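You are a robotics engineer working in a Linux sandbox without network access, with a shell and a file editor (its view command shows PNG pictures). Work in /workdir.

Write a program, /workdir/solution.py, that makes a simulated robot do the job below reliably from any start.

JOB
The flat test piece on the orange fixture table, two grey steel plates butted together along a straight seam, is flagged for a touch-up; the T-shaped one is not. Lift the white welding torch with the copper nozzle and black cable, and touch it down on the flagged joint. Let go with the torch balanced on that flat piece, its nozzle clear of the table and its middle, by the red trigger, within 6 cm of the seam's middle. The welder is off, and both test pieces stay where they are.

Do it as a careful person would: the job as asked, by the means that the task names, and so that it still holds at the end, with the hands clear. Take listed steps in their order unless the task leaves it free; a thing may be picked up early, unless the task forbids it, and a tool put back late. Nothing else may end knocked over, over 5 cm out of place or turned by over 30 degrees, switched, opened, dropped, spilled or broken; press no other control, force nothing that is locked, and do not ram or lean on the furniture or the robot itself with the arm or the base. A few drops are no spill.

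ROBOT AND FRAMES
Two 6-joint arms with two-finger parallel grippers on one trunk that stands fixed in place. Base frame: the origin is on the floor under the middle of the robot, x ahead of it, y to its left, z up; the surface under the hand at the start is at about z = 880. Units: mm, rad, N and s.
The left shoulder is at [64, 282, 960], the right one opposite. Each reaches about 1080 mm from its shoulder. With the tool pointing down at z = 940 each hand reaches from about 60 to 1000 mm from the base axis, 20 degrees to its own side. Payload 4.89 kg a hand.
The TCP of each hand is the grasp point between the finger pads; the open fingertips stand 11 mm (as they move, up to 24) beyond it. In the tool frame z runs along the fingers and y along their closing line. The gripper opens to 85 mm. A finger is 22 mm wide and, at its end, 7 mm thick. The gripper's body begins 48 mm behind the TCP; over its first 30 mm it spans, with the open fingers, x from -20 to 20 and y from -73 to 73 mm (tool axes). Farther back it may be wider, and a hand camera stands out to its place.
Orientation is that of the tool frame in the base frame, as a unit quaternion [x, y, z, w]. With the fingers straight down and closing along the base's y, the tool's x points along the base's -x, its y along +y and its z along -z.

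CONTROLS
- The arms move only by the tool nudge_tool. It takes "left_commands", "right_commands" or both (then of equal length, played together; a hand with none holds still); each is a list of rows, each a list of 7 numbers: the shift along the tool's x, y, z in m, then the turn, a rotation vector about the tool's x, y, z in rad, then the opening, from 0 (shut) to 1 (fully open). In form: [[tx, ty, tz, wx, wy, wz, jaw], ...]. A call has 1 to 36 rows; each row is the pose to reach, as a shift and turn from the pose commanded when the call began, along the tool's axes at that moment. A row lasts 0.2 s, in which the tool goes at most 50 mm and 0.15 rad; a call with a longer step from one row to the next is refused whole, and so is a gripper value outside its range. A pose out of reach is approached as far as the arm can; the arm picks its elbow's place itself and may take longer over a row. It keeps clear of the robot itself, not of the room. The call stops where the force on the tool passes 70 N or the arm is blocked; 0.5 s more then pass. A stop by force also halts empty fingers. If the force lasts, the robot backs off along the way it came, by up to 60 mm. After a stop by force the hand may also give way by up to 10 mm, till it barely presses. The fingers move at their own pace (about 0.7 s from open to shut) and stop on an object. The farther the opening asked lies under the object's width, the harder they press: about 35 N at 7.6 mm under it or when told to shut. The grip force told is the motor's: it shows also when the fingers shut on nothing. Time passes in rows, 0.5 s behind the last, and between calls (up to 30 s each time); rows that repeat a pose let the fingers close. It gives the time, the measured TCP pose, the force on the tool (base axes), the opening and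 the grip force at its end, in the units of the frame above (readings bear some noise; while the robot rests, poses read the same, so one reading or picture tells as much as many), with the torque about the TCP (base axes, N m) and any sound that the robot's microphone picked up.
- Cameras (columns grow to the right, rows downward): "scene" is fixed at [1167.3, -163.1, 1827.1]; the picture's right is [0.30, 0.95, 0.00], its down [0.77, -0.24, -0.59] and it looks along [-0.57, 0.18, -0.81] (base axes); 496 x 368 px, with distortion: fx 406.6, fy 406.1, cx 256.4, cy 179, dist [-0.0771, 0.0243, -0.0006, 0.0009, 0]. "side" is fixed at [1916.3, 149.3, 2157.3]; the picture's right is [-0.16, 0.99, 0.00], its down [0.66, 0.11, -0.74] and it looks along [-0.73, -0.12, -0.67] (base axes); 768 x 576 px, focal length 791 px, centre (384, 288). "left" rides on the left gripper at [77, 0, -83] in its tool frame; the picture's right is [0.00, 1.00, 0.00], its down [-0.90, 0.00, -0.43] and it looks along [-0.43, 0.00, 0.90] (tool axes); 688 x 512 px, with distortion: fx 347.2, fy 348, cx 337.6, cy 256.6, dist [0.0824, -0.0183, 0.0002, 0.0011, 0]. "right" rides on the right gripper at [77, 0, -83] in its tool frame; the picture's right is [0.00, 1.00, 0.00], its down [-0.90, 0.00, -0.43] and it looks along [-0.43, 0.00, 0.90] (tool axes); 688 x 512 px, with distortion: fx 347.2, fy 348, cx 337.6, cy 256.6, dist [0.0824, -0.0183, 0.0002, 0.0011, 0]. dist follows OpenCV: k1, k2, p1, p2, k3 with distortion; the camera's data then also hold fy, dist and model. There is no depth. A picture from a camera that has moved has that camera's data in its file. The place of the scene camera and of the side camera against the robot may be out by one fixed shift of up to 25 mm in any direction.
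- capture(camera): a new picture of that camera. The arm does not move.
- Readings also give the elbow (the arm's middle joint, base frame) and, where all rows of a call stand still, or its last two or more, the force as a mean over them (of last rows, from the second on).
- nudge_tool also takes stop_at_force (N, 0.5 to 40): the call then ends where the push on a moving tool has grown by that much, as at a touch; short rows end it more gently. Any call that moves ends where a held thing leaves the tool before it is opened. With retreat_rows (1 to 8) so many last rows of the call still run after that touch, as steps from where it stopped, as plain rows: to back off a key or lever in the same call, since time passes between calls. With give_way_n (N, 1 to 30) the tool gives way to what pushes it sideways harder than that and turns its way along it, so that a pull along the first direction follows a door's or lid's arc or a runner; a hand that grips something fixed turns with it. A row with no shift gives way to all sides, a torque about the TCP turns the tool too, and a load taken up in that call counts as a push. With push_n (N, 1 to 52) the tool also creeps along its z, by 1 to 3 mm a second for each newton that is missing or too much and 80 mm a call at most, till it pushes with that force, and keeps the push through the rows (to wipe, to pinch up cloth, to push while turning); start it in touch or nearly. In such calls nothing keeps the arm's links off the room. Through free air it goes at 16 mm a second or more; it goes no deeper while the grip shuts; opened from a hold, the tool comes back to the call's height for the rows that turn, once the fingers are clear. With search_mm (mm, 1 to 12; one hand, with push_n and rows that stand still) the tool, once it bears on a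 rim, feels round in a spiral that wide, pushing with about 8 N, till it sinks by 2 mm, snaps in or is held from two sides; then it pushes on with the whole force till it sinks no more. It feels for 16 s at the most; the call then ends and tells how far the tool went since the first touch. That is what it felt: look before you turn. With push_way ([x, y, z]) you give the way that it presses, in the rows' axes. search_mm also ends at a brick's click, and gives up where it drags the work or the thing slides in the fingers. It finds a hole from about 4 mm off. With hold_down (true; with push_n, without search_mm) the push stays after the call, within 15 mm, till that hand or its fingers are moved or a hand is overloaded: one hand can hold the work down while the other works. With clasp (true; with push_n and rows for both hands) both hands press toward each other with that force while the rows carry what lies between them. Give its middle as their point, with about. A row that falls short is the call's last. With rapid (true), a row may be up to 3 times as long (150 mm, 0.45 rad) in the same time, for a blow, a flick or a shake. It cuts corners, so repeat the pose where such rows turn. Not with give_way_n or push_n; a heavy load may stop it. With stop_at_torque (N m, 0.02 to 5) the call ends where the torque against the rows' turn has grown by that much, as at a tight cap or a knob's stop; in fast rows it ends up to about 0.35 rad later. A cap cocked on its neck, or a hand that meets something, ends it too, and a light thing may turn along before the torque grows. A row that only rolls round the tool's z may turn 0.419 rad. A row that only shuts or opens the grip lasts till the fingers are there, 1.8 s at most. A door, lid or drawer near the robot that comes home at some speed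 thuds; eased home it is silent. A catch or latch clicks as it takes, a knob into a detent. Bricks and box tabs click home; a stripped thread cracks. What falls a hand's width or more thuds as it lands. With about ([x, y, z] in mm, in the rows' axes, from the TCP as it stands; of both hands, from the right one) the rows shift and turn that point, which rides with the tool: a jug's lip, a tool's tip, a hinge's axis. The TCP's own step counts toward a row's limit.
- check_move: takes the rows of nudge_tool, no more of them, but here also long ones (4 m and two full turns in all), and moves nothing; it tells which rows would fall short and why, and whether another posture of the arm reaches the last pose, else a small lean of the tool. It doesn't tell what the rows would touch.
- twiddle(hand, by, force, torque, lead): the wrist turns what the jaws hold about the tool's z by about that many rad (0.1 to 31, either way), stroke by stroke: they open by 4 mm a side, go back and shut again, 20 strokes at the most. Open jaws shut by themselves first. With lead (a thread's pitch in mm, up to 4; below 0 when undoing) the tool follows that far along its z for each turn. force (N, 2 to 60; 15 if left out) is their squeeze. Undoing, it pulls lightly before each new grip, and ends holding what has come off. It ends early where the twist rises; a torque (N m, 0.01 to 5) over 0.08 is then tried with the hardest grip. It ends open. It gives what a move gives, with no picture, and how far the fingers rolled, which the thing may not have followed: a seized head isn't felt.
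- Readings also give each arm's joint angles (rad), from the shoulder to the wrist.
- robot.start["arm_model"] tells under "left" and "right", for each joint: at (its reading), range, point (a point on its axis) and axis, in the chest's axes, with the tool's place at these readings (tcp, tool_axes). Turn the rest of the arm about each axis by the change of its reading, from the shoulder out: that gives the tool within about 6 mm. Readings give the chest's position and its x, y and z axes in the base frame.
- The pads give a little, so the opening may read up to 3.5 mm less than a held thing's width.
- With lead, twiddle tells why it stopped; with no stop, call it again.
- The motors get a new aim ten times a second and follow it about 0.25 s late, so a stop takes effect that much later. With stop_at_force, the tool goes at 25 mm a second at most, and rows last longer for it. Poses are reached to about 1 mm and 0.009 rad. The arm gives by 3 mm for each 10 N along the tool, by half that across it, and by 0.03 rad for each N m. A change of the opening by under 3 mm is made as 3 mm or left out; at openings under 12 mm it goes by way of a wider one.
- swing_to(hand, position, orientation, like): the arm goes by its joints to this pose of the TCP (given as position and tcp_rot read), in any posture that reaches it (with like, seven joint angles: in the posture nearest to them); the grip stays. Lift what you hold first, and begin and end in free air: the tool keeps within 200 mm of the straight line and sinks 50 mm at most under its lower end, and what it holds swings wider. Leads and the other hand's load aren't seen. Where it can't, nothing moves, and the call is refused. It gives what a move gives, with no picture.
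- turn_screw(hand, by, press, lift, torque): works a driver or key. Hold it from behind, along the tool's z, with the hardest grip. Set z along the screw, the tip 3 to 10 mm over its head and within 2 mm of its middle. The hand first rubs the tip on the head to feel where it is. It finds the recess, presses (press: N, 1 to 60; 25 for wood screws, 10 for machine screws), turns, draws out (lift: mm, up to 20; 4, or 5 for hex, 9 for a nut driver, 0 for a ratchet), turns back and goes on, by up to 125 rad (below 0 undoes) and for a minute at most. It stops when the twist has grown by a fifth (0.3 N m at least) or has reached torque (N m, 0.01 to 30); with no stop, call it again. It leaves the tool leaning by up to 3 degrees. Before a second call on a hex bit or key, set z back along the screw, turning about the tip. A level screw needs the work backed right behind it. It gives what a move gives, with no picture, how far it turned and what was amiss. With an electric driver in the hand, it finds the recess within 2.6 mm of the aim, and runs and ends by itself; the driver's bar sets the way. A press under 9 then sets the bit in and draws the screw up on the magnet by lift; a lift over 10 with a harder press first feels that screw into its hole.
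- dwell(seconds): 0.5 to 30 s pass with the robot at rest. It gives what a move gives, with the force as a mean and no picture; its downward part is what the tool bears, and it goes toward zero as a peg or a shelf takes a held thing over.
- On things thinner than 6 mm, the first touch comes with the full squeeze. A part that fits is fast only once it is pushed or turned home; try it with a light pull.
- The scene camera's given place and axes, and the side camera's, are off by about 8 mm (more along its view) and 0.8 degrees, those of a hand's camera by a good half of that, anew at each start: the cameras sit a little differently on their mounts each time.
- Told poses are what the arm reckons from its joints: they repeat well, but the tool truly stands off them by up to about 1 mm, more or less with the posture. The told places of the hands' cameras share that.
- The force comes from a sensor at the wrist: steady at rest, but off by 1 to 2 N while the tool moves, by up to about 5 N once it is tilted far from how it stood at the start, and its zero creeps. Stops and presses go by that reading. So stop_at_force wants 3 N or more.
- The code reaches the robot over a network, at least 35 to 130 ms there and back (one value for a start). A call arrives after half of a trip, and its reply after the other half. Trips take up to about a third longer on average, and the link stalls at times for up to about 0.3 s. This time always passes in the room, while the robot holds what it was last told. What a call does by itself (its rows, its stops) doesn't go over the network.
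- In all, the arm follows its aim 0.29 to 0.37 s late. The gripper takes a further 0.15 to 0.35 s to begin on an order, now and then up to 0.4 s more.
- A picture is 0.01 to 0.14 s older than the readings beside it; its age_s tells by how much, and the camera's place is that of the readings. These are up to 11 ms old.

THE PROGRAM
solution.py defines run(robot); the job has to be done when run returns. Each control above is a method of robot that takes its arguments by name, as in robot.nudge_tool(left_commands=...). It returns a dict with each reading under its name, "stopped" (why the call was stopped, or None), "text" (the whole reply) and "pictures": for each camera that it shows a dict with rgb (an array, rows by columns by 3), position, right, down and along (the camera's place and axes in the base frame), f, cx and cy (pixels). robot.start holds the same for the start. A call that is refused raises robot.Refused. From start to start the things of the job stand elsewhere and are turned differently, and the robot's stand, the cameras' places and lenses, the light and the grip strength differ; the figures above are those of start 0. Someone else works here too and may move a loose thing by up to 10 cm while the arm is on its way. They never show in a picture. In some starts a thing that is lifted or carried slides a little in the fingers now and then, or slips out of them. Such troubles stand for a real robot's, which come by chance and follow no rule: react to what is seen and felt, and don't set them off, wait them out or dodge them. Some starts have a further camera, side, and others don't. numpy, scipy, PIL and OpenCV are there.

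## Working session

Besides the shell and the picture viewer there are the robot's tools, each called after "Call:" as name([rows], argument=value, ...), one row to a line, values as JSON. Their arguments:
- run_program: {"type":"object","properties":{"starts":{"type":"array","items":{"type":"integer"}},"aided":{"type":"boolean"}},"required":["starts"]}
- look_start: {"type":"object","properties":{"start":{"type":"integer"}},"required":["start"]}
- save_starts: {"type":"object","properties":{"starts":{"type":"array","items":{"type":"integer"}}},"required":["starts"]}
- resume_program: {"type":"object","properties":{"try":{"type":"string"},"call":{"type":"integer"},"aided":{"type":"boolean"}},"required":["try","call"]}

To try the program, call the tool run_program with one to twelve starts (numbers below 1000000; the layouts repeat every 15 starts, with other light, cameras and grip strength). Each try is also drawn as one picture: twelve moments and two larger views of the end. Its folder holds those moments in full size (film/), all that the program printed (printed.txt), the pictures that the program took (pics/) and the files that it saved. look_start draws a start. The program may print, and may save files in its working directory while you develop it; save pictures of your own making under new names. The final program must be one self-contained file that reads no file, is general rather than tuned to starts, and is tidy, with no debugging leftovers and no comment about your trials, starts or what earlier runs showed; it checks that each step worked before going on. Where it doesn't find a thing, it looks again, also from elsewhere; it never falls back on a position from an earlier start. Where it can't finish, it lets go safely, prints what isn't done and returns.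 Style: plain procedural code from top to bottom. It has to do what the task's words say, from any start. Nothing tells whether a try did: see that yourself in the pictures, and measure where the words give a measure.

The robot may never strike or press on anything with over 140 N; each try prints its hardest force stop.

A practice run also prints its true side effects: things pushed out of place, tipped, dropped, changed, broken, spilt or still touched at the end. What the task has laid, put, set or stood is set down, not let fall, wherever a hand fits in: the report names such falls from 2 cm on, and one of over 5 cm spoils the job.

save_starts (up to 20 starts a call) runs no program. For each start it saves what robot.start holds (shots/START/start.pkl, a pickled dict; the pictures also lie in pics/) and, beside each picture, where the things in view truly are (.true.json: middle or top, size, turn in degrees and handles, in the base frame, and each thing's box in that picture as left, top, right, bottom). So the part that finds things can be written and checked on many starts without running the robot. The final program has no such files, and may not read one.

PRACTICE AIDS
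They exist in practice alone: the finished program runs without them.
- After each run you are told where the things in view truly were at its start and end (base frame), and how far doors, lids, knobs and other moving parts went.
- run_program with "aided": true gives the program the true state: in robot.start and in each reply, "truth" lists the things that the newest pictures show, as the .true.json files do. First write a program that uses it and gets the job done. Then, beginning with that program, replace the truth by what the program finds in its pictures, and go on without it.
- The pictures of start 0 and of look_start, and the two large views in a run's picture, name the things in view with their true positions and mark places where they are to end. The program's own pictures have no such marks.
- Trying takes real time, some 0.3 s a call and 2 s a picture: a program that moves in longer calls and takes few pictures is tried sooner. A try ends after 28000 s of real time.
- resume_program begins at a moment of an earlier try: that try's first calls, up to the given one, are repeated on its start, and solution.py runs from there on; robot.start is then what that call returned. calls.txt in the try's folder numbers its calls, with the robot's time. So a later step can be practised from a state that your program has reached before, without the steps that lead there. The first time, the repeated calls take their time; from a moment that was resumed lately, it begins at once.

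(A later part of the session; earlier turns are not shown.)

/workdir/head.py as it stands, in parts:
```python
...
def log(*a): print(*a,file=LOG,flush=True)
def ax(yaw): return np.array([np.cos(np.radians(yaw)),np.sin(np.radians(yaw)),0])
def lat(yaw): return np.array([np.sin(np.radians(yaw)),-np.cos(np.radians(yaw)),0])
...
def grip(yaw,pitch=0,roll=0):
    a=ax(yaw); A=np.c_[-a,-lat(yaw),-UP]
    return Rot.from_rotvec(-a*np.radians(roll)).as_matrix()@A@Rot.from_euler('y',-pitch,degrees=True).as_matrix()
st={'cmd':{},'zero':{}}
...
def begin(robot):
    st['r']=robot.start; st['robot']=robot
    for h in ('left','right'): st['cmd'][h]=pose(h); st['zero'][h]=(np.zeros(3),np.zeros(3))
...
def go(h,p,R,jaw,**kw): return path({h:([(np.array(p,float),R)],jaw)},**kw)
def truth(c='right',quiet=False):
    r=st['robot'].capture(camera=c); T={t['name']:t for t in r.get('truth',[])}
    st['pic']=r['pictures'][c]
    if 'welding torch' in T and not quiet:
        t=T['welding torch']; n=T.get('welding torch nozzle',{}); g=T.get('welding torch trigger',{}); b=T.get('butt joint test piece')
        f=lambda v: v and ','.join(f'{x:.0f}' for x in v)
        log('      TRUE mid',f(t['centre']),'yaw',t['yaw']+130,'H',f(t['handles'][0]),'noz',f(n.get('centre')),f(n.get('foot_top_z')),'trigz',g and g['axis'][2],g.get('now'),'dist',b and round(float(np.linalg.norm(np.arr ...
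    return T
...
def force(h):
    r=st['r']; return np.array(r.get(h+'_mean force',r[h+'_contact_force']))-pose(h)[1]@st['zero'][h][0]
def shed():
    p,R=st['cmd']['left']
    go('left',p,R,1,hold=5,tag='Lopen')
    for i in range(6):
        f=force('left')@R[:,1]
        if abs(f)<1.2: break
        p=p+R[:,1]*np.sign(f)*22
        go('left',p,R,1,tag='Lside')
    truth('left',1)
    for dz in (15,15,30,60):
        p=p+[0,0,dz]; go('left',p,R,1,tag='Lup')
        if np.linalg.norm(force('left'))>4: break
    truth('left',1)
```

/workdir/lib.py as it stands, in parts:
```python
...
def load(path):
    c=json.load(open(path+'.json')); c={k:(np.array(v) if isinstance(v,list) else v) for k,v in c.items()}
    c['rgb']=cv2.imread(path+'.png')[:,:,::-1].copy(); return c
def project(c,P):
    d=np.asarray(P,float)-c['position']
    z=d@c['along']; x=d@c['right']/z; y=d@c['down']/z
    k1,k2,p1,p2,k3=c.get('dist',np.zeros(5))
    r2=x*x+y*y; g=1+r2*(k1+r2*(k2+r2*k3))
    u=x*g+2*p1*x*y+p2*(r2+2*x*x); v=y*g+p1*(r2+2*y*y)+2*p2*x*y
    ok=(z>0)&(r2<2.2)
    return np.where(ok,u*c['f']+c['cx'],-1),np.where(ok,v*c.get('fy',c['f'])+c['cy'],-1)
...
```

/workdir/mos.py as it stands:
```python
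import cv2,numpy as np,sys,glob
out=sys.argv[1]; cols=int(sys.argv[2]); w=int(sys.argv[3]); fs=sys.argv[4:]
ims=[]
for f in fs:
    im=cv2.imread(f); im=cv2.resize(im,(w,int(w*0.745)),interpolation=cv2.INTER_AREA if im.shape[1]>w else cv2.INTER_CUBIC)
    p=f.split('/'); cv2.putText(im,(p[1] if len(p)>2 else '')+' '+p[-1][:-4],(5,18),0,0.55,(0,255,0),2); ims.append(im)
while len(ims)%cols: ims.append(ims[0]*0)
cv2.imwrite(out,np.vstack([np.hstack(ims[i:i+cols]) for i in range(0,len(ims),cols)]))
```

```bash
cd /workdir && cat runs/008_start6/log.txt; ls runs/008_start6/pics/*.png; python3 mos.py /tmp/m.png 3 520 runs/008_start6/pics/*.png
```

```text
R 584,287,920 y88 w36 F 5.2,-3.0,-3.5 M -0.26,-0.25,0.50 L 717,620,980 y-4 w16 F 5.8,4.8,1.6 M -0.04,0.49,0.73 ['stopped', 'text', 'time_s', 'left_position', 'left_tcp_rot', 'left_contact_force', 'left_mean force', 'left_moment', 'left_gripper_width', 'left_finger_force', 'left_joint angles', 'left_elbow', 'right_position', 'right_tcp_rot', 'right_contact_force', 'right_mean force', 'right_moment', 'right_gripper_width', 'right_finger_force', 'right_joint angles', 'right_elbow', "left joints allow a turn about the tool's z of", "right joints allow a turn about the tool's z of", 'chest position', 'chest axes', 'truth', 'pictures', 'arm_model']
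Lopen   t68 R 585,285,918 y86 w36 F 3.1,-0.6,-4.5 M -0.29,-0.08,-0.26 | L 717,620,981 y-4 w85 F 2.9,2.5,1.4 M 0.00,-0.09,0.01 
Lside   t70 R 585,285,918 y86 w36 F 2.7,-0.3,-1.9 M -0.26,-0.03,-0.21 | L 714,599,978 y-5 w85 F -0.3,-0.2,0.7 M -0.07,-0.01,-0.01 
Lup     t72 R 586,284,918 y87 w36 F 2.6,-0.3,-0.8 M -0.26,-0.08,-0.20 | L 714,599,993 y-5 w85 F 0.2,-0.1,0.0 M 0.04,-0.05,-0.01 
Lup     t74 R 586,284,920 y86 w36 F 0.4,1.7,1.2 M -0.31,0.18,-0.42 | L 715,598,1008 y-5 w85 F 0.6,2.2,-1.3 M 0.13,-0.06,-0.02 
Lup     t76 R 588,284,923 y85 w36 F 0.9,4.9,6.9 M -0.29,0.45,-0.81 | L 714,596,1035 y-5 w85 F 0.4,7.4,-7.4 M 0.45,-0.15,-0.13 
      TRUE mid 552,203,907 yaw 85.0 H 589,285,912 noz 528,62,894 881,908 trigz -0.13 -0.0 dist 52
Ropen   t78 R 588,284,926 y84 w60 F 0.4,1.9,-1.5 M 0.14,0.10,0.03 | L 715,598,1036 y-5 w85 F 1.7,4.1,-4.0 M 0.18,-0.03,0.03 
      TRUE mid 548,211,900 yaw 79.0 H 592,288,909 noz 511,72,892 876,908 trigz 0.15 -0.0 dist 49
Rup     t81 R 580,281,1034 y84 w60 F -0.2,0.8,-0.8 M 0.16,0.07,0.01 | L 715,598,1037 y-5 w85 F 1.6,3.7,-3.8 M 0.16,-0.04,0.04 
      TRUE mid 548,211,900 yaw 79.0 H 592,288,909 noz 510,72,892 876,908 trigz 0.15 -0.0 dist 49
      TRUE mid 548,211,900 yaw 79.0 H 592,288,909 noz 510,72,892 876,908 trigz 0.15 -0.0 dist 49
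runs/008_start6/pics/047_left.png
runs/008_start6/pics/051_left.png
runs/008_start6/pics/056_left.png
runs/008_start6/pics/057_scene.png
runs/008_start6/pics/059_right.png
runs/008_start6/pics/062_scene.png
runs/008_start6/pics/065_right.png
```

View /tmp/m.png

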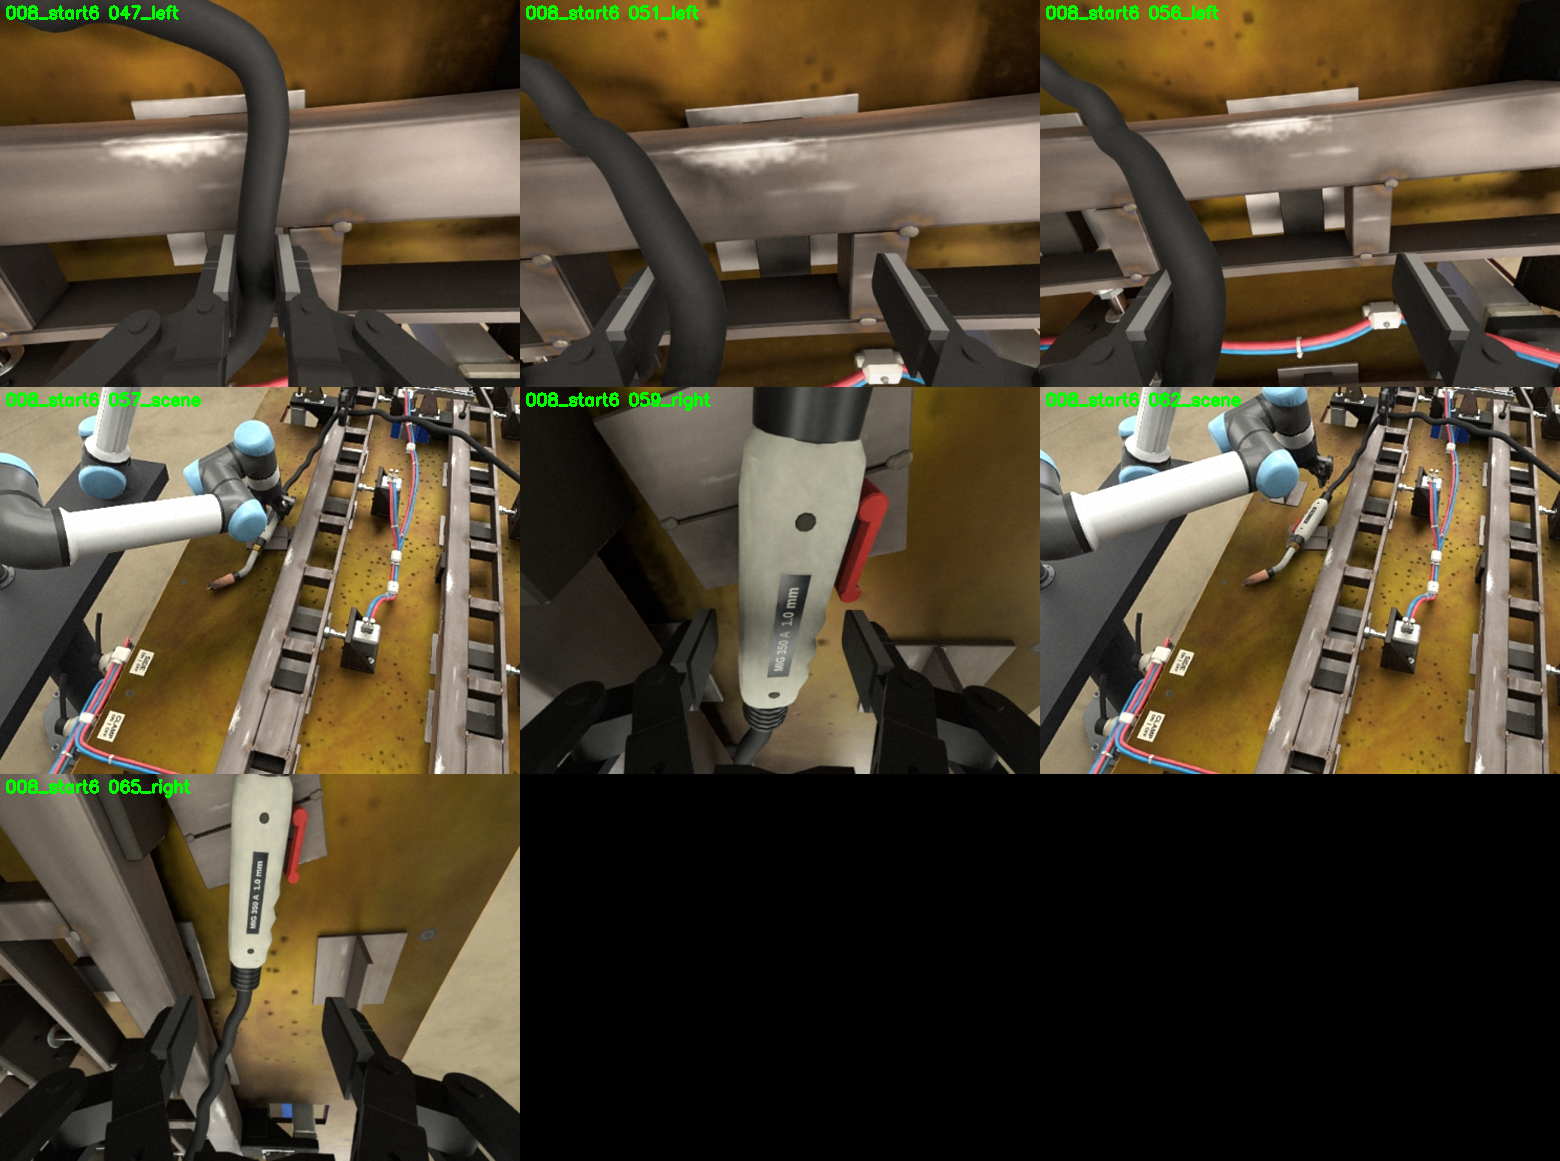

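```bash
cd /workdir && python3 - <<'EOF'
s=open('head.py').read()
i=s.index('def shed():')
s=s[:i]+'''def shed():
    p,R=st['cmd']['left']
    go('left',p,R,1,hold=5,tag='Lopen')
    d=0
    for i in range(6):
        f=force('left')@R[:,1]
        if abs(f)<1.2: break
        d=np.sign(f); p=p+R[:,1]*d*22
        go('left',p,R,1,tag='Lside')
    if d: p=p+R[:,1]*d*25; go('left',p,R,1,tag='Lmore')
    truth('left',1)
    for dz in (25,30,60):
        p=p+[0,0,dz]; go('left',p,R,1,tag='Lup')
        if np.linalg.norm(force('left'))>4: break
    truth('left',1)
'''
open('head.py','w').write(s)
EOF
cat head.py > solution.py; cat >> solution.py <<'EOF'
def run(robot):
    begin(robot); st['both']=1; P=15
    st['cmd']['right']=(st['cmd']['right'][0]-[0,0,2],grip(87,P))
    shed(); truth('scene')
    p,R=st['cmd']['right']
    go('right',p,R,.7,hold=5,tag='Ropen'); truth(); go('right',p+[0,0,120],R,.7,tag='Rup'); truth('scene')
    robot.dwell(seconds=10); truth('right')
    for y in (450,600):
        go('left',[760,y,1200],grip(0),1); truth('left',1)
EOF
```

```text
(no output)
```

Call:
resume_program(try="007_start6", call=34, aided=true)

```text
start 6: the program ran to its end; ended at 101 s after 19 calls; force stops 0; side effects: none; picture: runs/009_start6/film.png
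truly, at the start (base frame, mm): welding torch middle [869.0, -214.0, 896.0], turned -50.0 degrees; butt joint test piece middle [590.0, 234.0, 884.0], turned -169.0 degrees; toggle clamp arm middle [630.0, -435.0, 1013.0], turned to -0.1 degrees (shut -3.0, open 78.0); clamp piston rod middle [540.0, -435.0, 968.0], slid to -0.1 (shut -4.0, open 50.0); steel beam workpiece middle [722.0, 215.0, 925.0], turned -90.0 degrees; T-joint test piece middle [495.0, 390.0, 902.0], turned -90.0 degrees; side pusher valve lever middle [309.0, -151.0, 848.0], turned to 50.0 degrees (shut -50.0, open 50.0); clamp valve lever middle [309.0, -306.0, 848.0], turned to 50.0 degrees (shut -50.0, open 50.0); side pusher pad middle [807.0, -35.0, 930.0], slid to 1.0 (shut -22.0, open 3.0); side pusher pad middle [807.0, 425.0, 930.0], slid to 1.0 (shut -22.0, open 3.0); welding torch nozzle middle [834.0, -353.0, 896.0], turned -50.0 degrees
truly, at the end (base frame, mm): welding torch middle [545.0, 204.0, 897.0], turned -48.0 degrees; butt joint test piece middle [590.0, 234.0, 884.0], turned -169.0 degrees; welding torch trigger middle [554.0, 243.0, 899.0], slid to -0.0 (shut 0.0, open 4.0); steel beam workpiece middle [722.0, 215.0, 925.0], turned -90.0 degrees; T-joint test piece middle [495.0, 390.0, 902.0], turned -90.0 degrees; welding torch nozzle middle [517.0, 63.0, 893.0], turned -48.0 degrees; side pusher pad middle [807.0, 425.0, 930.0], slid to 1.0 (shut -22.0, open 3.0); toggle clamp arm middle [631.0, 795.0, 1013.0], turned to -0.1 degrees (shut -3.0, open 78.0); clamp piston rod middle [890.0, 795.0, 968.0], slid to -0.1 (shut -4.0, open 50.0); toggle clamp arm middle [981.0, 795.0, 1013.0], turned to -0.1 degrees (shut -3.0, open 78.0); clamp piston rod middle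 [540.0, 795.0, 968.0], slid to -0.1 (shut -4.0, open 50.0); side pusher pad middle [807.0, 870.0, 930.0], slid to 1.0 (shut -22.0, open 3.0); side pusher pad middle [807.0, -35.0, 930.0], slid to 1.0 (shut -22.0, open 3.0)
truly, parts that move: toggle clamp arm turns from -3 (shut) to 78 (open) degrees: -0.1 at the start, -0.1 to -0.1 on the way, -0.1 at the end; clamp piston rod slides from -4 (shut) to 50 (open) mm: -0.1 at the start, -0.1 to -0.1 on the way, -0.1 at the end; side pusher valve lever turns from -50 (shut) to 50 (open) degrees: 50 at the start, 50 to 50 on the way, 50 at the end; clamp valve lever turns from -50 (shut) to 50 (open) degrees: 50 at the start, 50 to 50 on the way, 50 at the end; side pusher pad slides from -22 (shut) to 3 (open) mm: 1 at the start, 0.8 to 1 on the way, 1 at the end; welding torch trigger slides from 0 (shut) to 4 (open) mm: -0 at the start, -0 to -0 on the way, -0 at the end; toggle clamp arm turns from -3 (shut) to 78 (open) degrees: -0.1 at the start, -0.1 to -0.1 on the way, -0.1 at the end; toggle clamp arm turns from -3 (shut) to 78 (open) degrees: -0.1 at the start, -0.1 to -0.1 on the way, -0.1 at the end
```

```bash
cd /workdir && d=$(ls -d runs/* | tail -1); cat $d/log.txt; python3 mos.py /tmp/m.png 3 520 $d/pics/*.png
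```

```text
Lopen   t68 R 586,285,919 y86 w36 F 2.9,-0.7,-4.5 M -0.28,-0.01,-0.26 | L 717,620,981 y-4 w85 F 2.7,2.5,1.4 M 0.01,0.02,0.02 
Lside   t70 R 586,285,919 y87 w36 F 2.3,-0.4,-2.1 M -0.26,0.03,-0.21 | L 714,599,978 y-5 w85 F -0.0,-0.2,1.0 M -0.11,0.02,-0.04 
Lmore   t72 R 586,284,918 y87 w36 F 2.1,-0.3,-0.8 M -0.29,-0.06,-0.20 | L 712,575,978 y-5 w85 F 0.2,-0.1,-0.1 M -0.04,-0.01,0.00 
Lup     t74 R 586,284,918 y87 w36 F 1.8,-0.3,-0.2 M -0.29,-0.09,-0.21 | L 712,574,1003 y-5 w85 F 0.0,-0.1,-0.1 M -0.01,-0.03,-0.01 
Lup     t76 R 586,284,918 y87 w36 F 1.0,-0.2,-0.3 M -0.30,-0.09,-0.22 | L 712,574,1033 y-5 w85 F 0.2,0.0,0.0 M 0.04,-0.06,-0.03 
Lup     t78 R 586,284,918 y87 w36 F 0.4,-0.2,-0.5 M -0.31,-0.05,-0.23 | L 714,574,1093 y-5 w85 F -0.1,-0.1,-0.0 M -0.02,-0.03,-0.03 
      TRUE mid 553,202,909 yaw 86.0 H 587,284,907 noz 533,59,906 891,921 trigz -0.14 -0.0 dist 52
Ropen   t81 R 586,283,920 y86 w60 F -0.5,0.4,-1.7 M 0.07,0.08,0.01 | L 714,574,1093 y-5 w85 F 0.4,-0.2,-0.3 M -0.03,-0.07,-0.03 
      TRUE mid 545,204,897 yaw 82.0 H 583,285,907 noz 517,63,893 874,912 trigz 0.3 -0.0 dist 54
Rup     t84 R 585,284,1034 y87 w60 F -0.3,0.6,-1.0 M 0.09,0.06,0.02 | L 714,574,1093 y-5 w85 F 0.3,-0.2,-0.2 M -0.05,-0.05,-0.03 
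      TRUE mid 545,204,897 yaw 82.0 H 583,285,907 noz 517,63,893 874,912 trigz 0.3 -0.0 dist 54
      TRUE mid 545,204,897 yaw 82.0 H 583,285,907 noz 517,63,893 874,912 trigz 0.3 -0.0 dist 54
```

View /tmp/m.png

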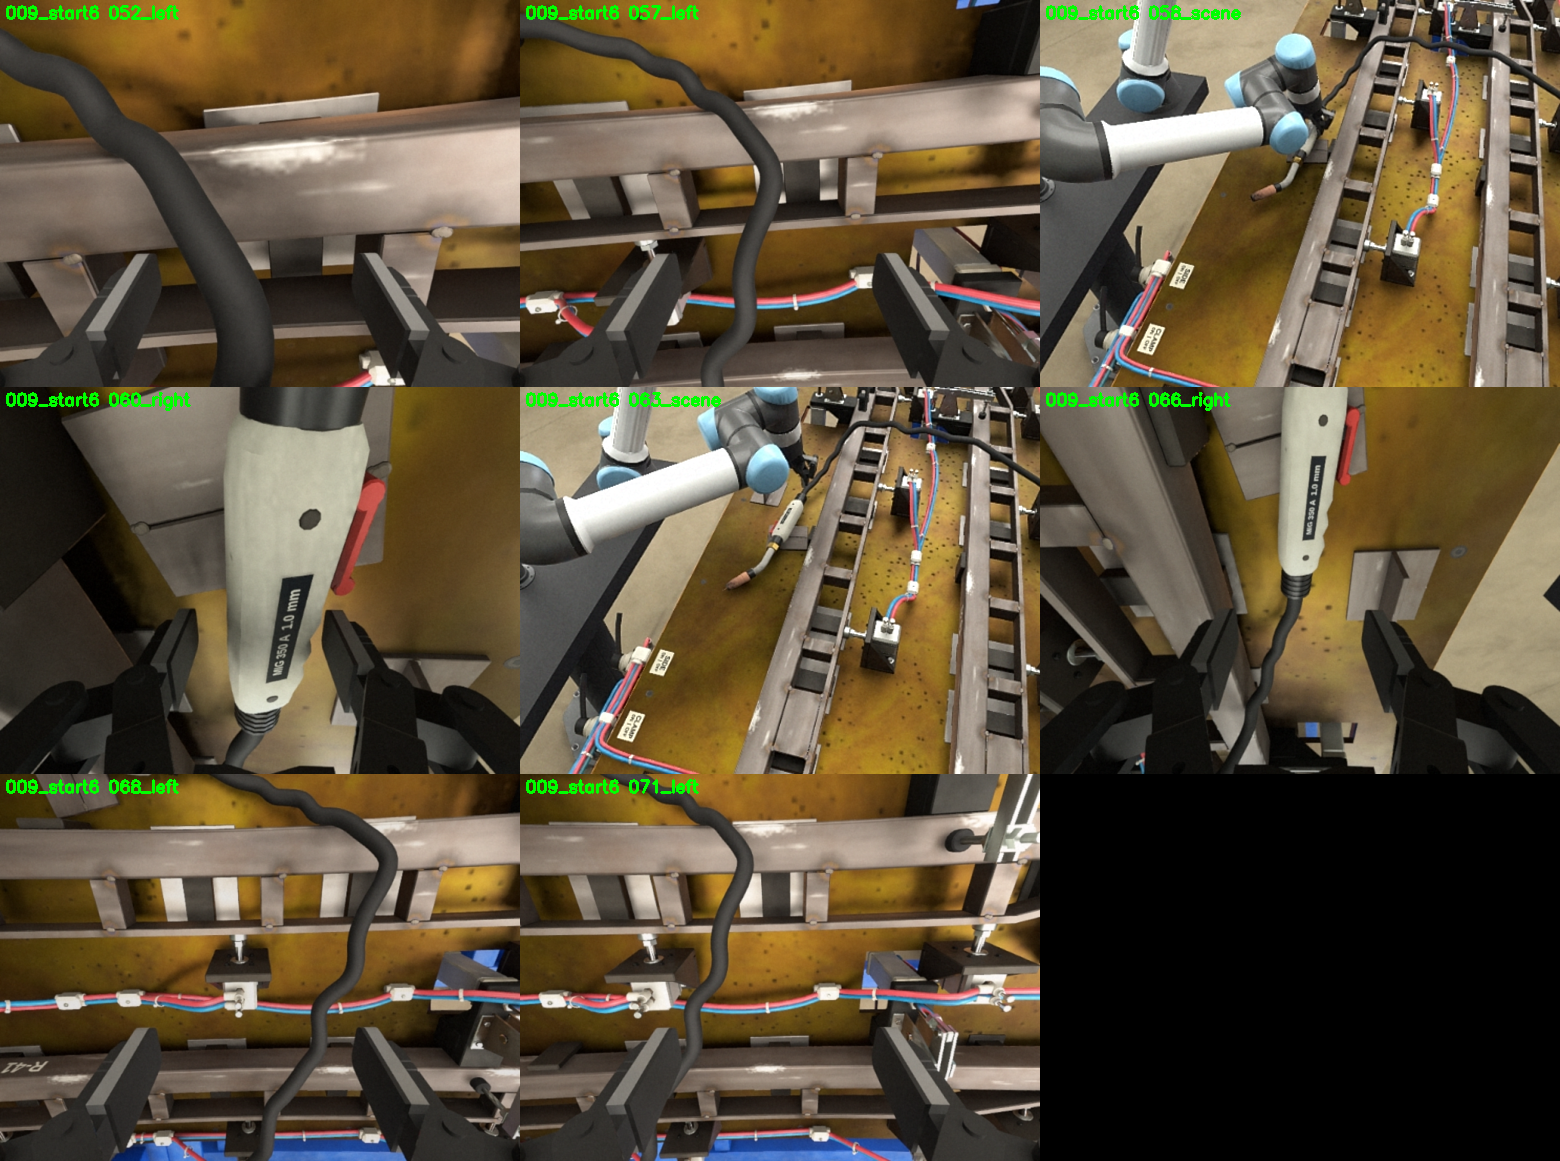

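```bash
cd /workdir && ls shots/*/pics/000_side.png | tr '\n' ' '; python3 mos.py /tmp/m.png 3 560 $(ls shots/*/pics/000_side.png | head -9)
```

```text
shots/0/pics/000_side.png shots/1/pics/000_side.png shots/10/pics/000_side.png shots/11/pics/000_side.png shots/12/pics/000_side.png shots/13/pics/000_side.png shots/14/pics/000_side.png shots/2/pics/000_side.png shots/3/pics/000_side.png shots/4/pics/000_side.png shots/5/pics/000_side.png shots/6/pics/000_side.png shots/7/pics/000_side.png shots/8/pics/000_side.png shots/9/pics/000_side.png 
```

View /tmp/m.png

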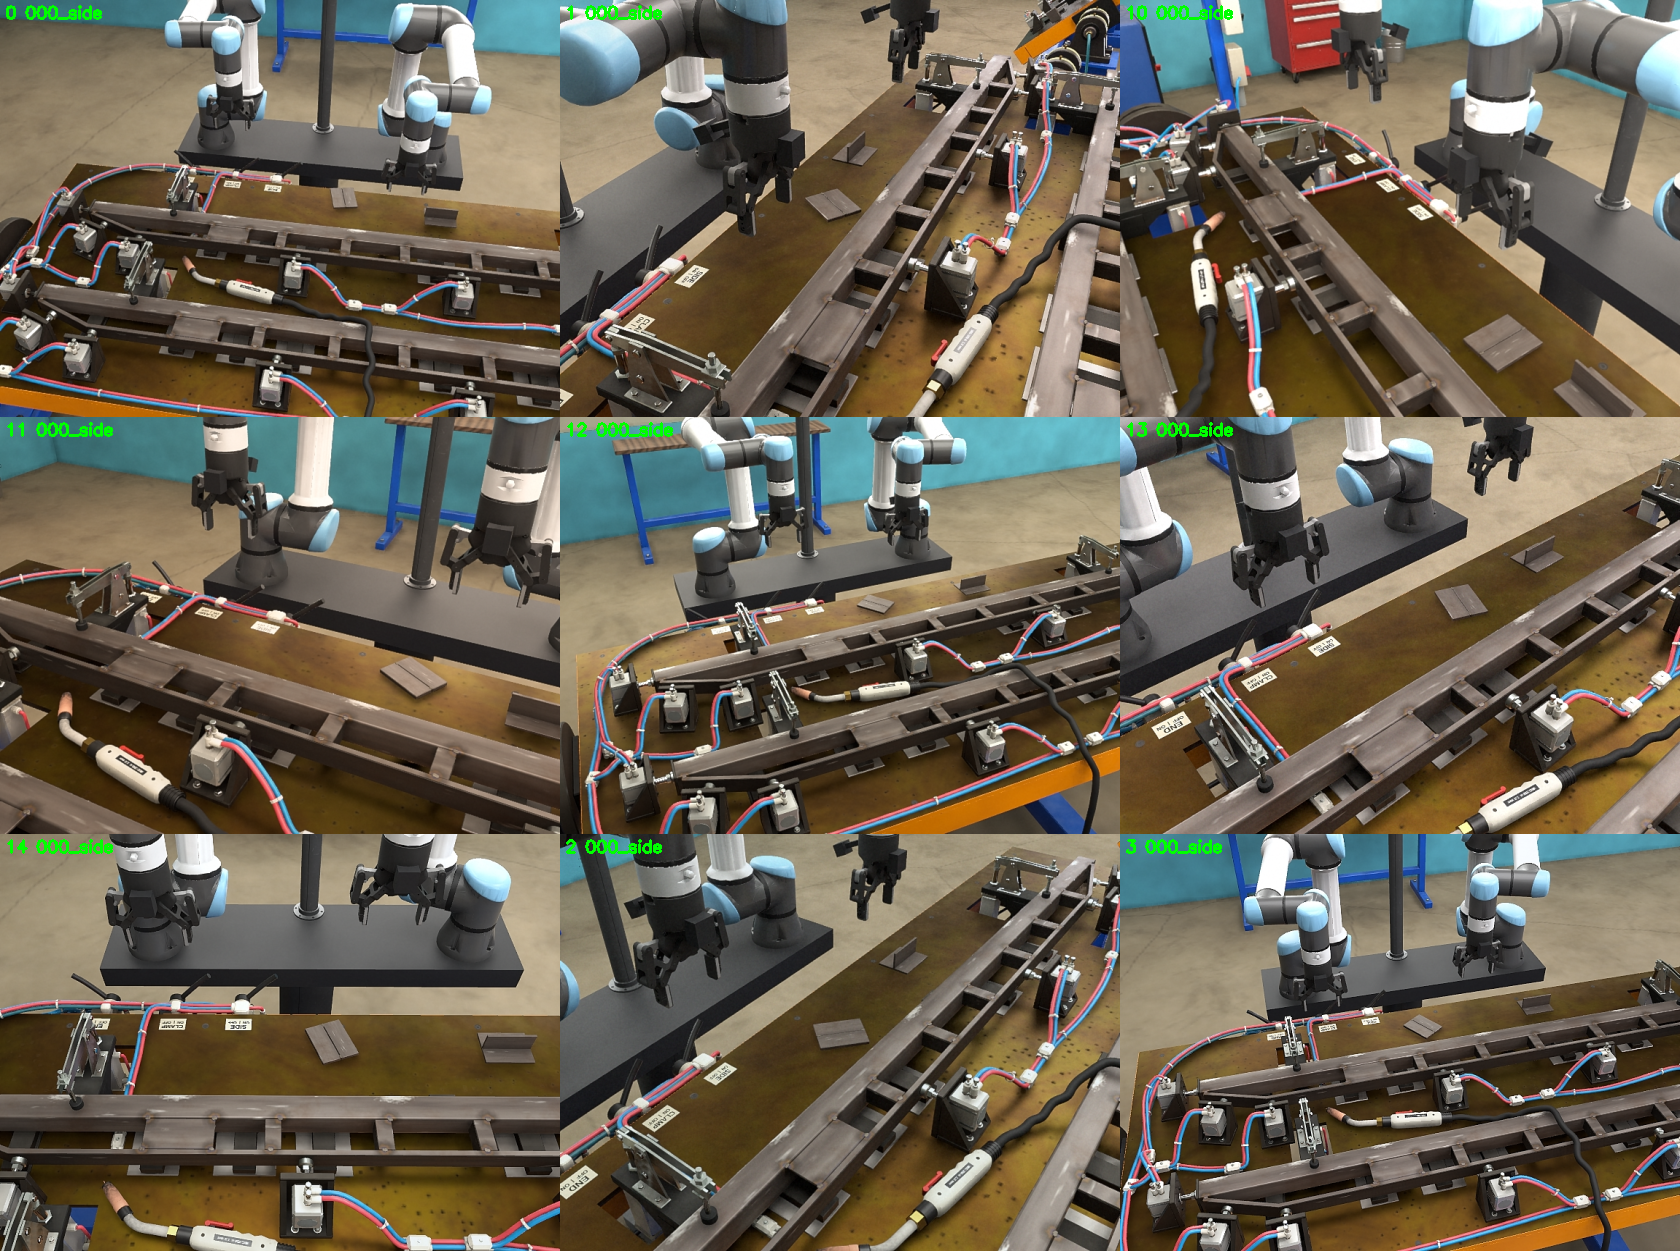

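```bash
cd /workdir && sed -n 30,50p runs/009_start6/calls.txt | tr '\n' ';'; cat head.py > solution.py; cat >> solution.py <<'EOF'
def run(robot):
    begin(robot); P=15
    pc=np.array([590,234,884.])
    st['cmd']['right']=(st['cmd']['right'][0]-[0,0,4],grip(87,P))
    go('left',[700,560,1200],grip(0),1)
    def at(Y,sc=-52,z=930,roll=0,pitch=0,tag='scan'):
        H=pc-sc*ax(Y)-8*lat(Y); H[2]=z
        go('right',H,grip(Y,P+pitch,roll),0,tag=f'{tag} Y{Y} s{sc} r{roll} p{pitch}',hold=5); truth()
    at(87)
    for r in (10,20,-10,0): at(87,roll=r,z=940)
    for p in (-6,0): at(87,pitch=p,z=940)
    for Y in (93,80,73,66,59): at(Y,z=930)
    truth('left',1); truth('scene',1)
    for Y in (73,87): at(Y,z=930)
EOF
```

```text
30 57.5 s capture;31 59.3 s nudge_tool;32 60.9 s nudge_tool;33 62.5 s nudge_tool;34 64.0 s nudge_tool;35 67.6 s nudge_tool;36 70.3 s nudge_tool;37 72.1 s nudge_tool;38 72.2 s capture;39 74.0 s nudge_tool;40 75.7 s nudge_tool;41 77.7 s nudge_tool;42 77.8 s capture;43 78.0 s capture;44 81.3 s nudge_tool;45 81.5 s capture;46 84.1 s nudge_tool;47 84.2 s capture;48 94.8 s dwell;49 94.9 s capture;50 98.1 s nudge_tool;
```

Call:
resume_program(try="009_start6", call=41, aided=true)

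```text
start 6: the program ran to its end; ended at 117 s after 31 calls; force stops 0; side effects: torch is still touched; picture: runs/010_start6/film.png
truly, at the start (base frame, mm): welding torch middle [869.0, -214.0, 896.0], turned -50.0 degrees; butt joint test piece middle [590.0, 234.0, 884.0], turned -169.0 degrees; toggle clamp arm middle [630.0, -435.0, 1013.0], turned to -0.1 degrees (shut -3.0, open 78.0); clamp piston rod middle [540.0, -435.0, 968.0], slid to -0.1 (shut -4.0, open 50.0); steel beam workpiece middle [722.0, 215.0, 925.0], turned -90.0 degrees; T-joint test piece middle [495.0, 390.0, 902.0], turned -90.0 degrees; side pusher valve lever middle [309.0, -151.0, 848.0], turned to 50.0 degrees (shut -50.0, open 50.0); clamp valve lever middle [309.0, -306.0, 848.0], turned to 50.0 degrees (shut -50.0, open 50.0); side pusher pad middle [807.0, -35.0, 930.0], slid to 1.0 (shut -22.0, open 3.0); side pusher pad middle [807.0, 425.0, 930.0], slid to 1.0 (shut -22.0, open 3.0); welding torch nozzle middle [834.0, -353.0, 896.0], turned -50.0 degrees
truly, at the end (base frame, mm): welding torch middle [547.0, 201.0, 909.0], turned -47.0 degrees; butt joint test piece middle [590.0, 234.0, 884.0], turned -169.0 degrees; welding torch trigger middle [556.0, 240.0, 913.0], slid to -0.0 (shut 0.0, open 4.0); steel beam workpiece middle [722.0, 215.0, 925.0], turned -90.0 degrees; T-joint test piece middle [495.0, 390.0, 902.0], turned -90.0 degrees; welding torch nozzle middle [518.0, 61.0, 891.0], turned -46.0 degrees; side pusher pad middle [807.0, 425.0, 930.0], slid to 1.0 (shut -22.0, open 3.0); toggle clamp arm middle [631.0, 795.0, 1013.0], turned to -0.1 degrees (shut -3.0, open 78.0); clamp piston rod middle [540.0, 795.0,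 968.0], slid to -0.1 (shut -4.0, open 50.0); clamp piston rod middle [890.0, 795.0, 968.0], slid to -0.1 (shut -4.0, open 50.0); side pusher pad middle [807.0, -35.0, 930.0], slid to 1.0 (shut -22.0, open 3.0); toggle clamp arm middle [981.0, 795.0, 1013.0], turned to -0.1 degrees (shut -3.0, open 78.0); side pusher pad middle [807.0, 870.0, 930.0], slid to 1.0 (shut -22.0, open 3.0)
truly, parts that move: toggle clamp arm turns from -3 (shut) to 78 (open) degrees: -0.1 at the start, -0.1 to -0.1 on the way, -0.1 at the end; clamp piston rod slides from -4 (shut) to 50 (open) mm: -0.1 at the start, -0.1 to -0.1 on the way, -0.1 at the end; side pusher valve lever turns from -50 (shut) to 50 (open) degrees: 50 at the start, 50 to 50 on the way, 50 at the end; clamp valve lever turns from -50 (shut) to 50 (open) degrees: 50 at the start, 50 to 50 on the way, 50 at the end; side pusher pad slides from -22 (shut) to 3 (open) mm: 1 at the start, 0.8 to 1 on the way, 1 at the end; welding torch trigger slides from 0 (shut) to 4 (open) mm: -0 at the start, -0 to -0 on the way, -0 at the end; toggle clamp arm turns from -3 (shut) to 78 (open) degrees: -0.1 at the start, -0.1 to -0.1 on the way, -0.1 at the end; toggle clamp arm turns from -3 (shut) to 78 (open) degrees: -0.1 at the start, -0.1 to -0.1 on the way, -0.1 at the end
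```

```bash
cd /workdir && d=$(ls -d runs/* | tail -1); cat $d/log.txt
```

```text
scan Y87 s-52 r0 p0 t82 R 587,285,930 y85 w36 F -1.8,4.6,-8.6 M 0.15,0.21,-1.22 
      TRUE mid 550,205,911 yaw 84.0 H 588,286,918 noz 523,65,891 877,905 trigz -0.17 -0.0 dist 53
scan Y87 s-52 r10 p0 t85 R 586,285,938 y84 w36 F -1.2,5.9,-10.8 M 0.26,0.47,-1.44 
      TRUE mid 552,206,914 yaw 84.0 H 590,286,926 noz 526,65,892 876,908 trigz 0.0 -0.0 dist 53
scan Y87 s-52 r20 p0 t87 R 586,285,939 y84 w37 F -1.4,5.4,-8.7 M 0.45,0.31,-1.47 
      TRUE mid 554,205,912 yaw 83.0 H 592,285,928 noz 527,65,894 876,912 trigz 0.19 -0.0 dist 51
scan Y87 s-52 r-10 p0 t91 R 586,286,942 y85 w38 F -0.4,4.8,-8.3 M 0.01,0.03,-0.89 
      TRUE mid 540,206,918 yaw 80.0 H 584,284,925 noz 503,69,894 877,911 trigz -0.34 -0.0 dist 63
scan Y87 s-52 r0 p0 t94 R 585,286,941 y84 w38 F -0.5,3.9,-7.6 M 0.37,-0.16,-1.39 
      TRUE mid 542,207,914 yaw 81.0 H 585,284,924 noz 505,69,891 876,906 trigz -0.16 -0.0 dist 60
scan Y87 s-52 r0 p-6 t96 R 586,286,940 y85 w38 F -0.7,3.7,-8.0 M 0.03,0.38,-1.15 
      TRUE mid 544,205,914 yaw 81.0 H 587,283,923 noz 509,67,891 877,905 trigz -0.2 -0.0 dist 59
scan Y87 s-52 r0 p0 t98 R 586,285,941 y85 w38 F -1.5,4.6,-7.6 M 0.26,-0.19,-1.09 
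      TRUE mid 543,205,914 yaw 81.0 H 586,283,924 noz 509,67,891 876,906 trigz -0.16 -0.0 dist 60
scan Y93 s-52 r0 p0 t100 R 581,285,932 y90 w38 F -0.6,5.2,-5.3 M 0.37,-0.12,-1.75 
      TRUE mid 544,202,908 yaw 85.0 H 581,283,915 noz 518,62,891 877,905 trigz -0.15 -0.0 dist 59
scan Y80 s-52 r0 p0 t103 R 588,287,933 y80 w36 F -5.7,-3.2,-4.4 M 0.08,0.04,0.22 
      TRUE mid 545,205,909 yaw 80.0 H 589,283,916 noz 508,67,891 877,905 trigz -0.15 -0.0 dist 56
scan Y73 s-52 r0 p0 t106 R 592,286,933 y76 w37 F -7.8,-9.0,-3.8 M 0.06,-0.13,1.49 
      TRUE mid 545,207,909 yaw 77.0 H 592,282,916 noz 501,71,891 877,905 trigz -0.15 -0.0 dist 55
scan Y66 s-52 r0 p0 t108 R 596,286,932 y70 w39 F -10.6,-14.4,-3.7 M 0.13,-0.12,1.95 
      TRUE mid 547,207,908 yaw 76.0 H 597,281,915 noz 500,71,891 877,905 trigz -0.15 -0.0 dist 54
scan Y59 s-52 r0 p0 t111 R 600,285,932 y63 w41 F -13.3,-18.6,-2.8 M 0.18,-0.36,2.28 
      TRUE mid 549,206,909 yaw 75.0 H 600,279,916 noz 500,72,891 877,905 trigz -0.15 -0.0 dist 53
scan Y73 s-52 r0 p0 t114 R 594,288,934 y74 w39 F 0.4,-3.4,-2.1 M 0.19,0.06,0.43 
      TRUE mid 553,203,909 yaw 81.0 H 596,281,917 noz 518,65,891 877,905 trigz -0.16 -0.0 dist 52
scan Y87 s-52 r0 p0 t117 R 586,286,933 y84 w36 F -0.5,3.4,-3.6 M 0.28,0.03,-1.44 
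      TRUE mid 547,201,909 yaw 83.0 H 586,281,915 noz 518,61,891 877,905 trigz -0.16 -0.0 dist 57
```

```bash
cd /workdir && cat head.py > solution.py; cat >> solution.py <<'EOF'
def run(robot):
    begin(robot)
    go('right',[450,-450,1250],grip(0),1,step=45,hold=0)
    for p,pit in [((800,0,1250),0),((800,150,1250),0),((800,300,1250),0),((820,0,1300),25),((820,170,1300),25),((820,340,1300),25)]:
        go('left',p,Rot.from_euler('y',-pit,degrees=True).as_matrix()@grip(0),1,step=45,turn=.14); truth('left',1)
EOF
```

```text
(no output)
```

Call:
run_program(starts=[4], aided=true)

```text
start 4: the program ran to its end; ended at 16 s after 13 calls; force stops 0; side effects: none; picture: runs/011_start4/film.png
truly, at the start (base frame, mm): welding torch middle [819.0, -263.0, 896.0], turned -50.0 degrees; butt joint test piece middle [398.0, -45.0, 884.0], turned -132.0 degrees; toggle clamp arm middle [581.0, -485.0, 1013.0], turned to -0.1 degrees (shut -3.0, open 78.0); clamp piston rod middle [490.0, -485.0, 968.0], slid to -0.1 (shut -4.0, open 50.0); steel beam workpiece middle [671.0, 165.0, 925.0], turned -90.0 degrees; side pusher pad middle [757.0, -85.0, 930.0], slid to 1.0 (shut -22.0, open 3.0); welding torch nozzle middle [784.0, -403.0, 896.0], turned -50.0 degrees; T-joint test piece middle [445.0, 340.0, 902.0], turned -90.0 degrees; clamp piston rod middle [840.0, -485.0, 968.0], slid to -0.1 (shut -4.0, open 50.0); side pusher pad middle [757.0, -565.0, 930.0], slid to 1.0 (shut -22.0, open 3.0); welding torch trigger middle [830.0, -225.0, 896.0], slid to -0.0 (shut 0.0, open 4.0); side pusher valve lever middle [259.0, -201.0, 848.0], turned to 50.0 degrees (shut -50.0, open 50.0); toggle clamp arm middle [931.0, -485.0, 1013.0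], turned to -0.1 degrees (shut -3.0, open 78.0)
truly, at the end (base frame, mm): welding torch middle [819.0, -263.0, 896.0], turned -50.0 degrees; butt joint test piece middle [398.0, -45.0, 884.0], turned -132.0 degrees; toggle clamp arm middle [581.0, -485.0, 1013.0], turned to -0.1 degrees (shut -3.0, open 78.0); clamp piston rod middle [490.0, -485.0, 968.0], slid to -0.1 (shut -4.0, open 50.0); side pusher pad middle [757.0, 375.0, 930.0], slid to 1.0 (shut -22.0, open 3.0); steel beam workpiece middle [671.0, 165.0, 925.0], turned -90.0 degrees
truly, parts that move: toggle clamp arm turns from -3 (shut) to 78 (open) degrees: -0.1 at the start, -0.1 to -0.1 on the way, -0.1 at the end; clamp piston rod slides from -4 (shut) to 50 (open) mm: -0.1 at the start, -0.1 to -0.1 on the way, -0.1 at the end; side pusher pad slides from -22 (shut) to 3 (open) mm: 1 at the start, 1 to 1 on the way, 1 at the end; welding torch trigger slides from 0 (shut) to 4 (open) mm: -0 at the start, -0 to -0 on the way, -0 at the end; side pusher valve lever turns from -50 (shut) to 50 (open) degrees: 50 at the start, 50 to 50 on the way, 50 at the end; toggle clamp arm turns from -3 (shut) to 78 (open) degrees: -0.1 at the start, -0.1 to -0.1 on the way, -0.1 at the end; toggle clamp arm turns from -3 (shut) to 78 (open) degrees: -0.1 at the start, -0.1 to -0.1 on the way, -0.1 at the end
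```

```bash
cd /workdir && d=$(ls -d runs/* | tail -1); echo $d; python3 mos.py /tmp/m.png 3 560 $(ls $d/pics/*_left.png | tail -6)
```

```text
runs/011_start4
```

View /tmp/m.png

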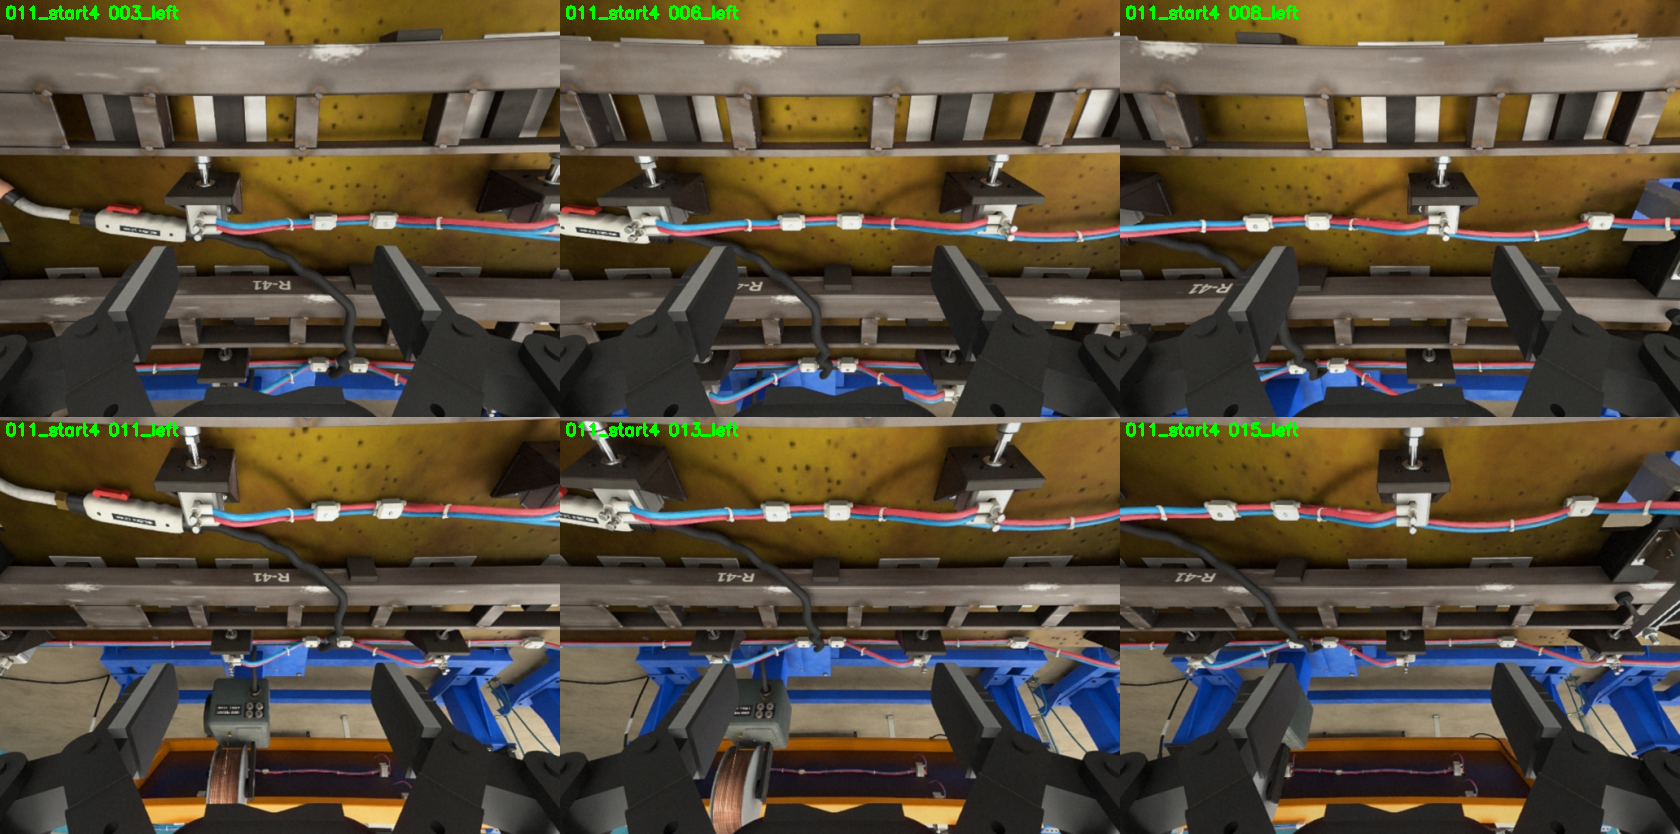

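```bash
cd /workdir && cat > tr.py <<'EOF'
import numpy as np, cv2, sys, glob
from lib import *
from scipy.ndimage import maximum_filter
def trace(pics,o,ang,us,vs,zs):
    e1=np.array([np.cos(np.radians(ang)),np.sin(np.radians(ang))]); e2=np.array([-e1[1],e1[0]])
    U,V=np.meshgrid(us,vs,indexing='ij'); X=o[0]+U*e1[0]+V*e2[0]; Y=o[1]+U*e1[1]+V*e2[1]; vol=[]
    for z in zs:
        tot=0
        for c in pics:
            u,v=project(c,np.dstack([X,Y,np.zeros(X.shape)+z])); h,w=c['rgb'].shape[:2]
            im=cv2.remap(c['rgb'],u.astype('f4'),v.astype('f4'),cv2.INTER_LINEAR).astype('f4'); ok=(u>=0)&(u<w-1)&(v>=0)&(v<h-1)
            val=np.log(im.max(2)+12); sat=(im.max(2)-im.min(2))/(im.max(2)+12)
            val=val+1.5*sat
            inner=cv2.blur(val,(7,1)); side=cv2.blur(val,(3,1))
            e=np.max([np.minimum(np.roll(side,k,1),np.roll(side,-k,1))-inner for k in (7,9)],0)
            tot=tot+np.tanh(e)*ok+0.5*np.clip(0.15-cv2.blur(sat,(7,1)),-0.3,0)*ok
        vol.append(tot)
    vol=np.stack(vol,2); acc=[vol[0]]
    for i in range(1,len(us)): acc.append(vol[i]+np.maximum(maximum_filter(acc[-1],(7,1)),maximum_filter(acc[-1],(7,3))-0.15))
    j,k=np.unravel_index(acc[-1].argmax(),acc[-1].shape); out=[]
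    for i in range(len(us)-1,-1,-1):
        out.append((X[i,j],Y[i,j],zs[k],vol[i,j,k]))
        if i:
            j0,k0=max(j-3,0),max(k-1,0); a=acc[i-1][j0:j+4,k0:k+2]-0.15*(np.arange(k0,min(k+2,len(zs)))!=k)
            dj,dk=np.unravel_index(a.argmax(),a.shape); j,k=j0+dj,k0+dk
    return np.array(out[::-1])
def show(pics,T,out):
    ims=[]
    for c in pics:
        im=c['rgb'][:,:,::-1].copy(); u,v=project(c,T[:,:3])
        for a,b in zip(u,v): cv2.circle(im,(int(a),int(b)),1,(0,255,0),-1)
        ims.append(cv2.resize(im,(480,357)))
    return np.hstack(ims)
if __name__=='__main__':
    A=[load(f'runs/011_start4/pics/{n}_left') for n in ('003','006','011','013','015')]
    T=trace(A,(880,-80),40,np.arange(0,440,4.),np.arange(-80,130,2.),np.arange(885,1020,3.))
    T0=T.copy(); T0[:,:2]+=[50,100]
    L=np.r_[0,np.cumsum(np.linalg.norm(np.diff(T0[::5,:3],axis=0),axis=1))]
    print(' '.join(f'({a:.0f},{b:.0f},{c:.0f})' for a,b,c,d in T0[::5]),L[-1])
    B=[load(f'runs/009_start6/pics/{n}') for n in ('066_right','068_left','071_left')]
    T2=trace(B,(600,400),25,np.arange(0,520,4.),np.arange(-160,200,2.),np.arange(900,1080,3.))
    T0=T2.copy(); T0[:,1]+=50
    print(' '.join(f'({a:.0f},{b:.0f},{c:.0f})' for a,b,c,d in T0[::5]))
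    cv2.imwrite('/tmp/m.png',np.vstack([show([A[0],A[2],A[4]],T,0),show(B,T2,0)]))
EOF
python3 tr.py
```

```text
(921,31,903) (925,57,903) (931,81,903) (940,101,900) (951,119,903) (963,136,903) (985,142,912) (981,177,921) (993,193,936) (1001,215,945) (1018,227,948) (1039,232,951) (1057,242,957) (1053,278,969) (1073,286,966) (1090,296,951) (1111,302,936) (1111,334,933) (1127,345,921) (1143,358,909) (1162,366,894) (1173,383,885) 528.8117546719328
(603,445,915) (609,478,915) (620,501,909) (632,524,924) (641,551,939) (653,572,954) (665,595,969) (679,612,984) (695,625,999) (723,613,1014) (751,600,1029) (775,596,1041) (802,584,1050) (833,565,1053) (856,563,1053) (879,560,1050) (902,560,1041) (928,550,1035) (957,537,1032) (986,522,1029) (1015,507,1032) (1040,501,1023) (1062,500,1008) (1083,503,993) (1101,511,978) (1118,522,966)
```

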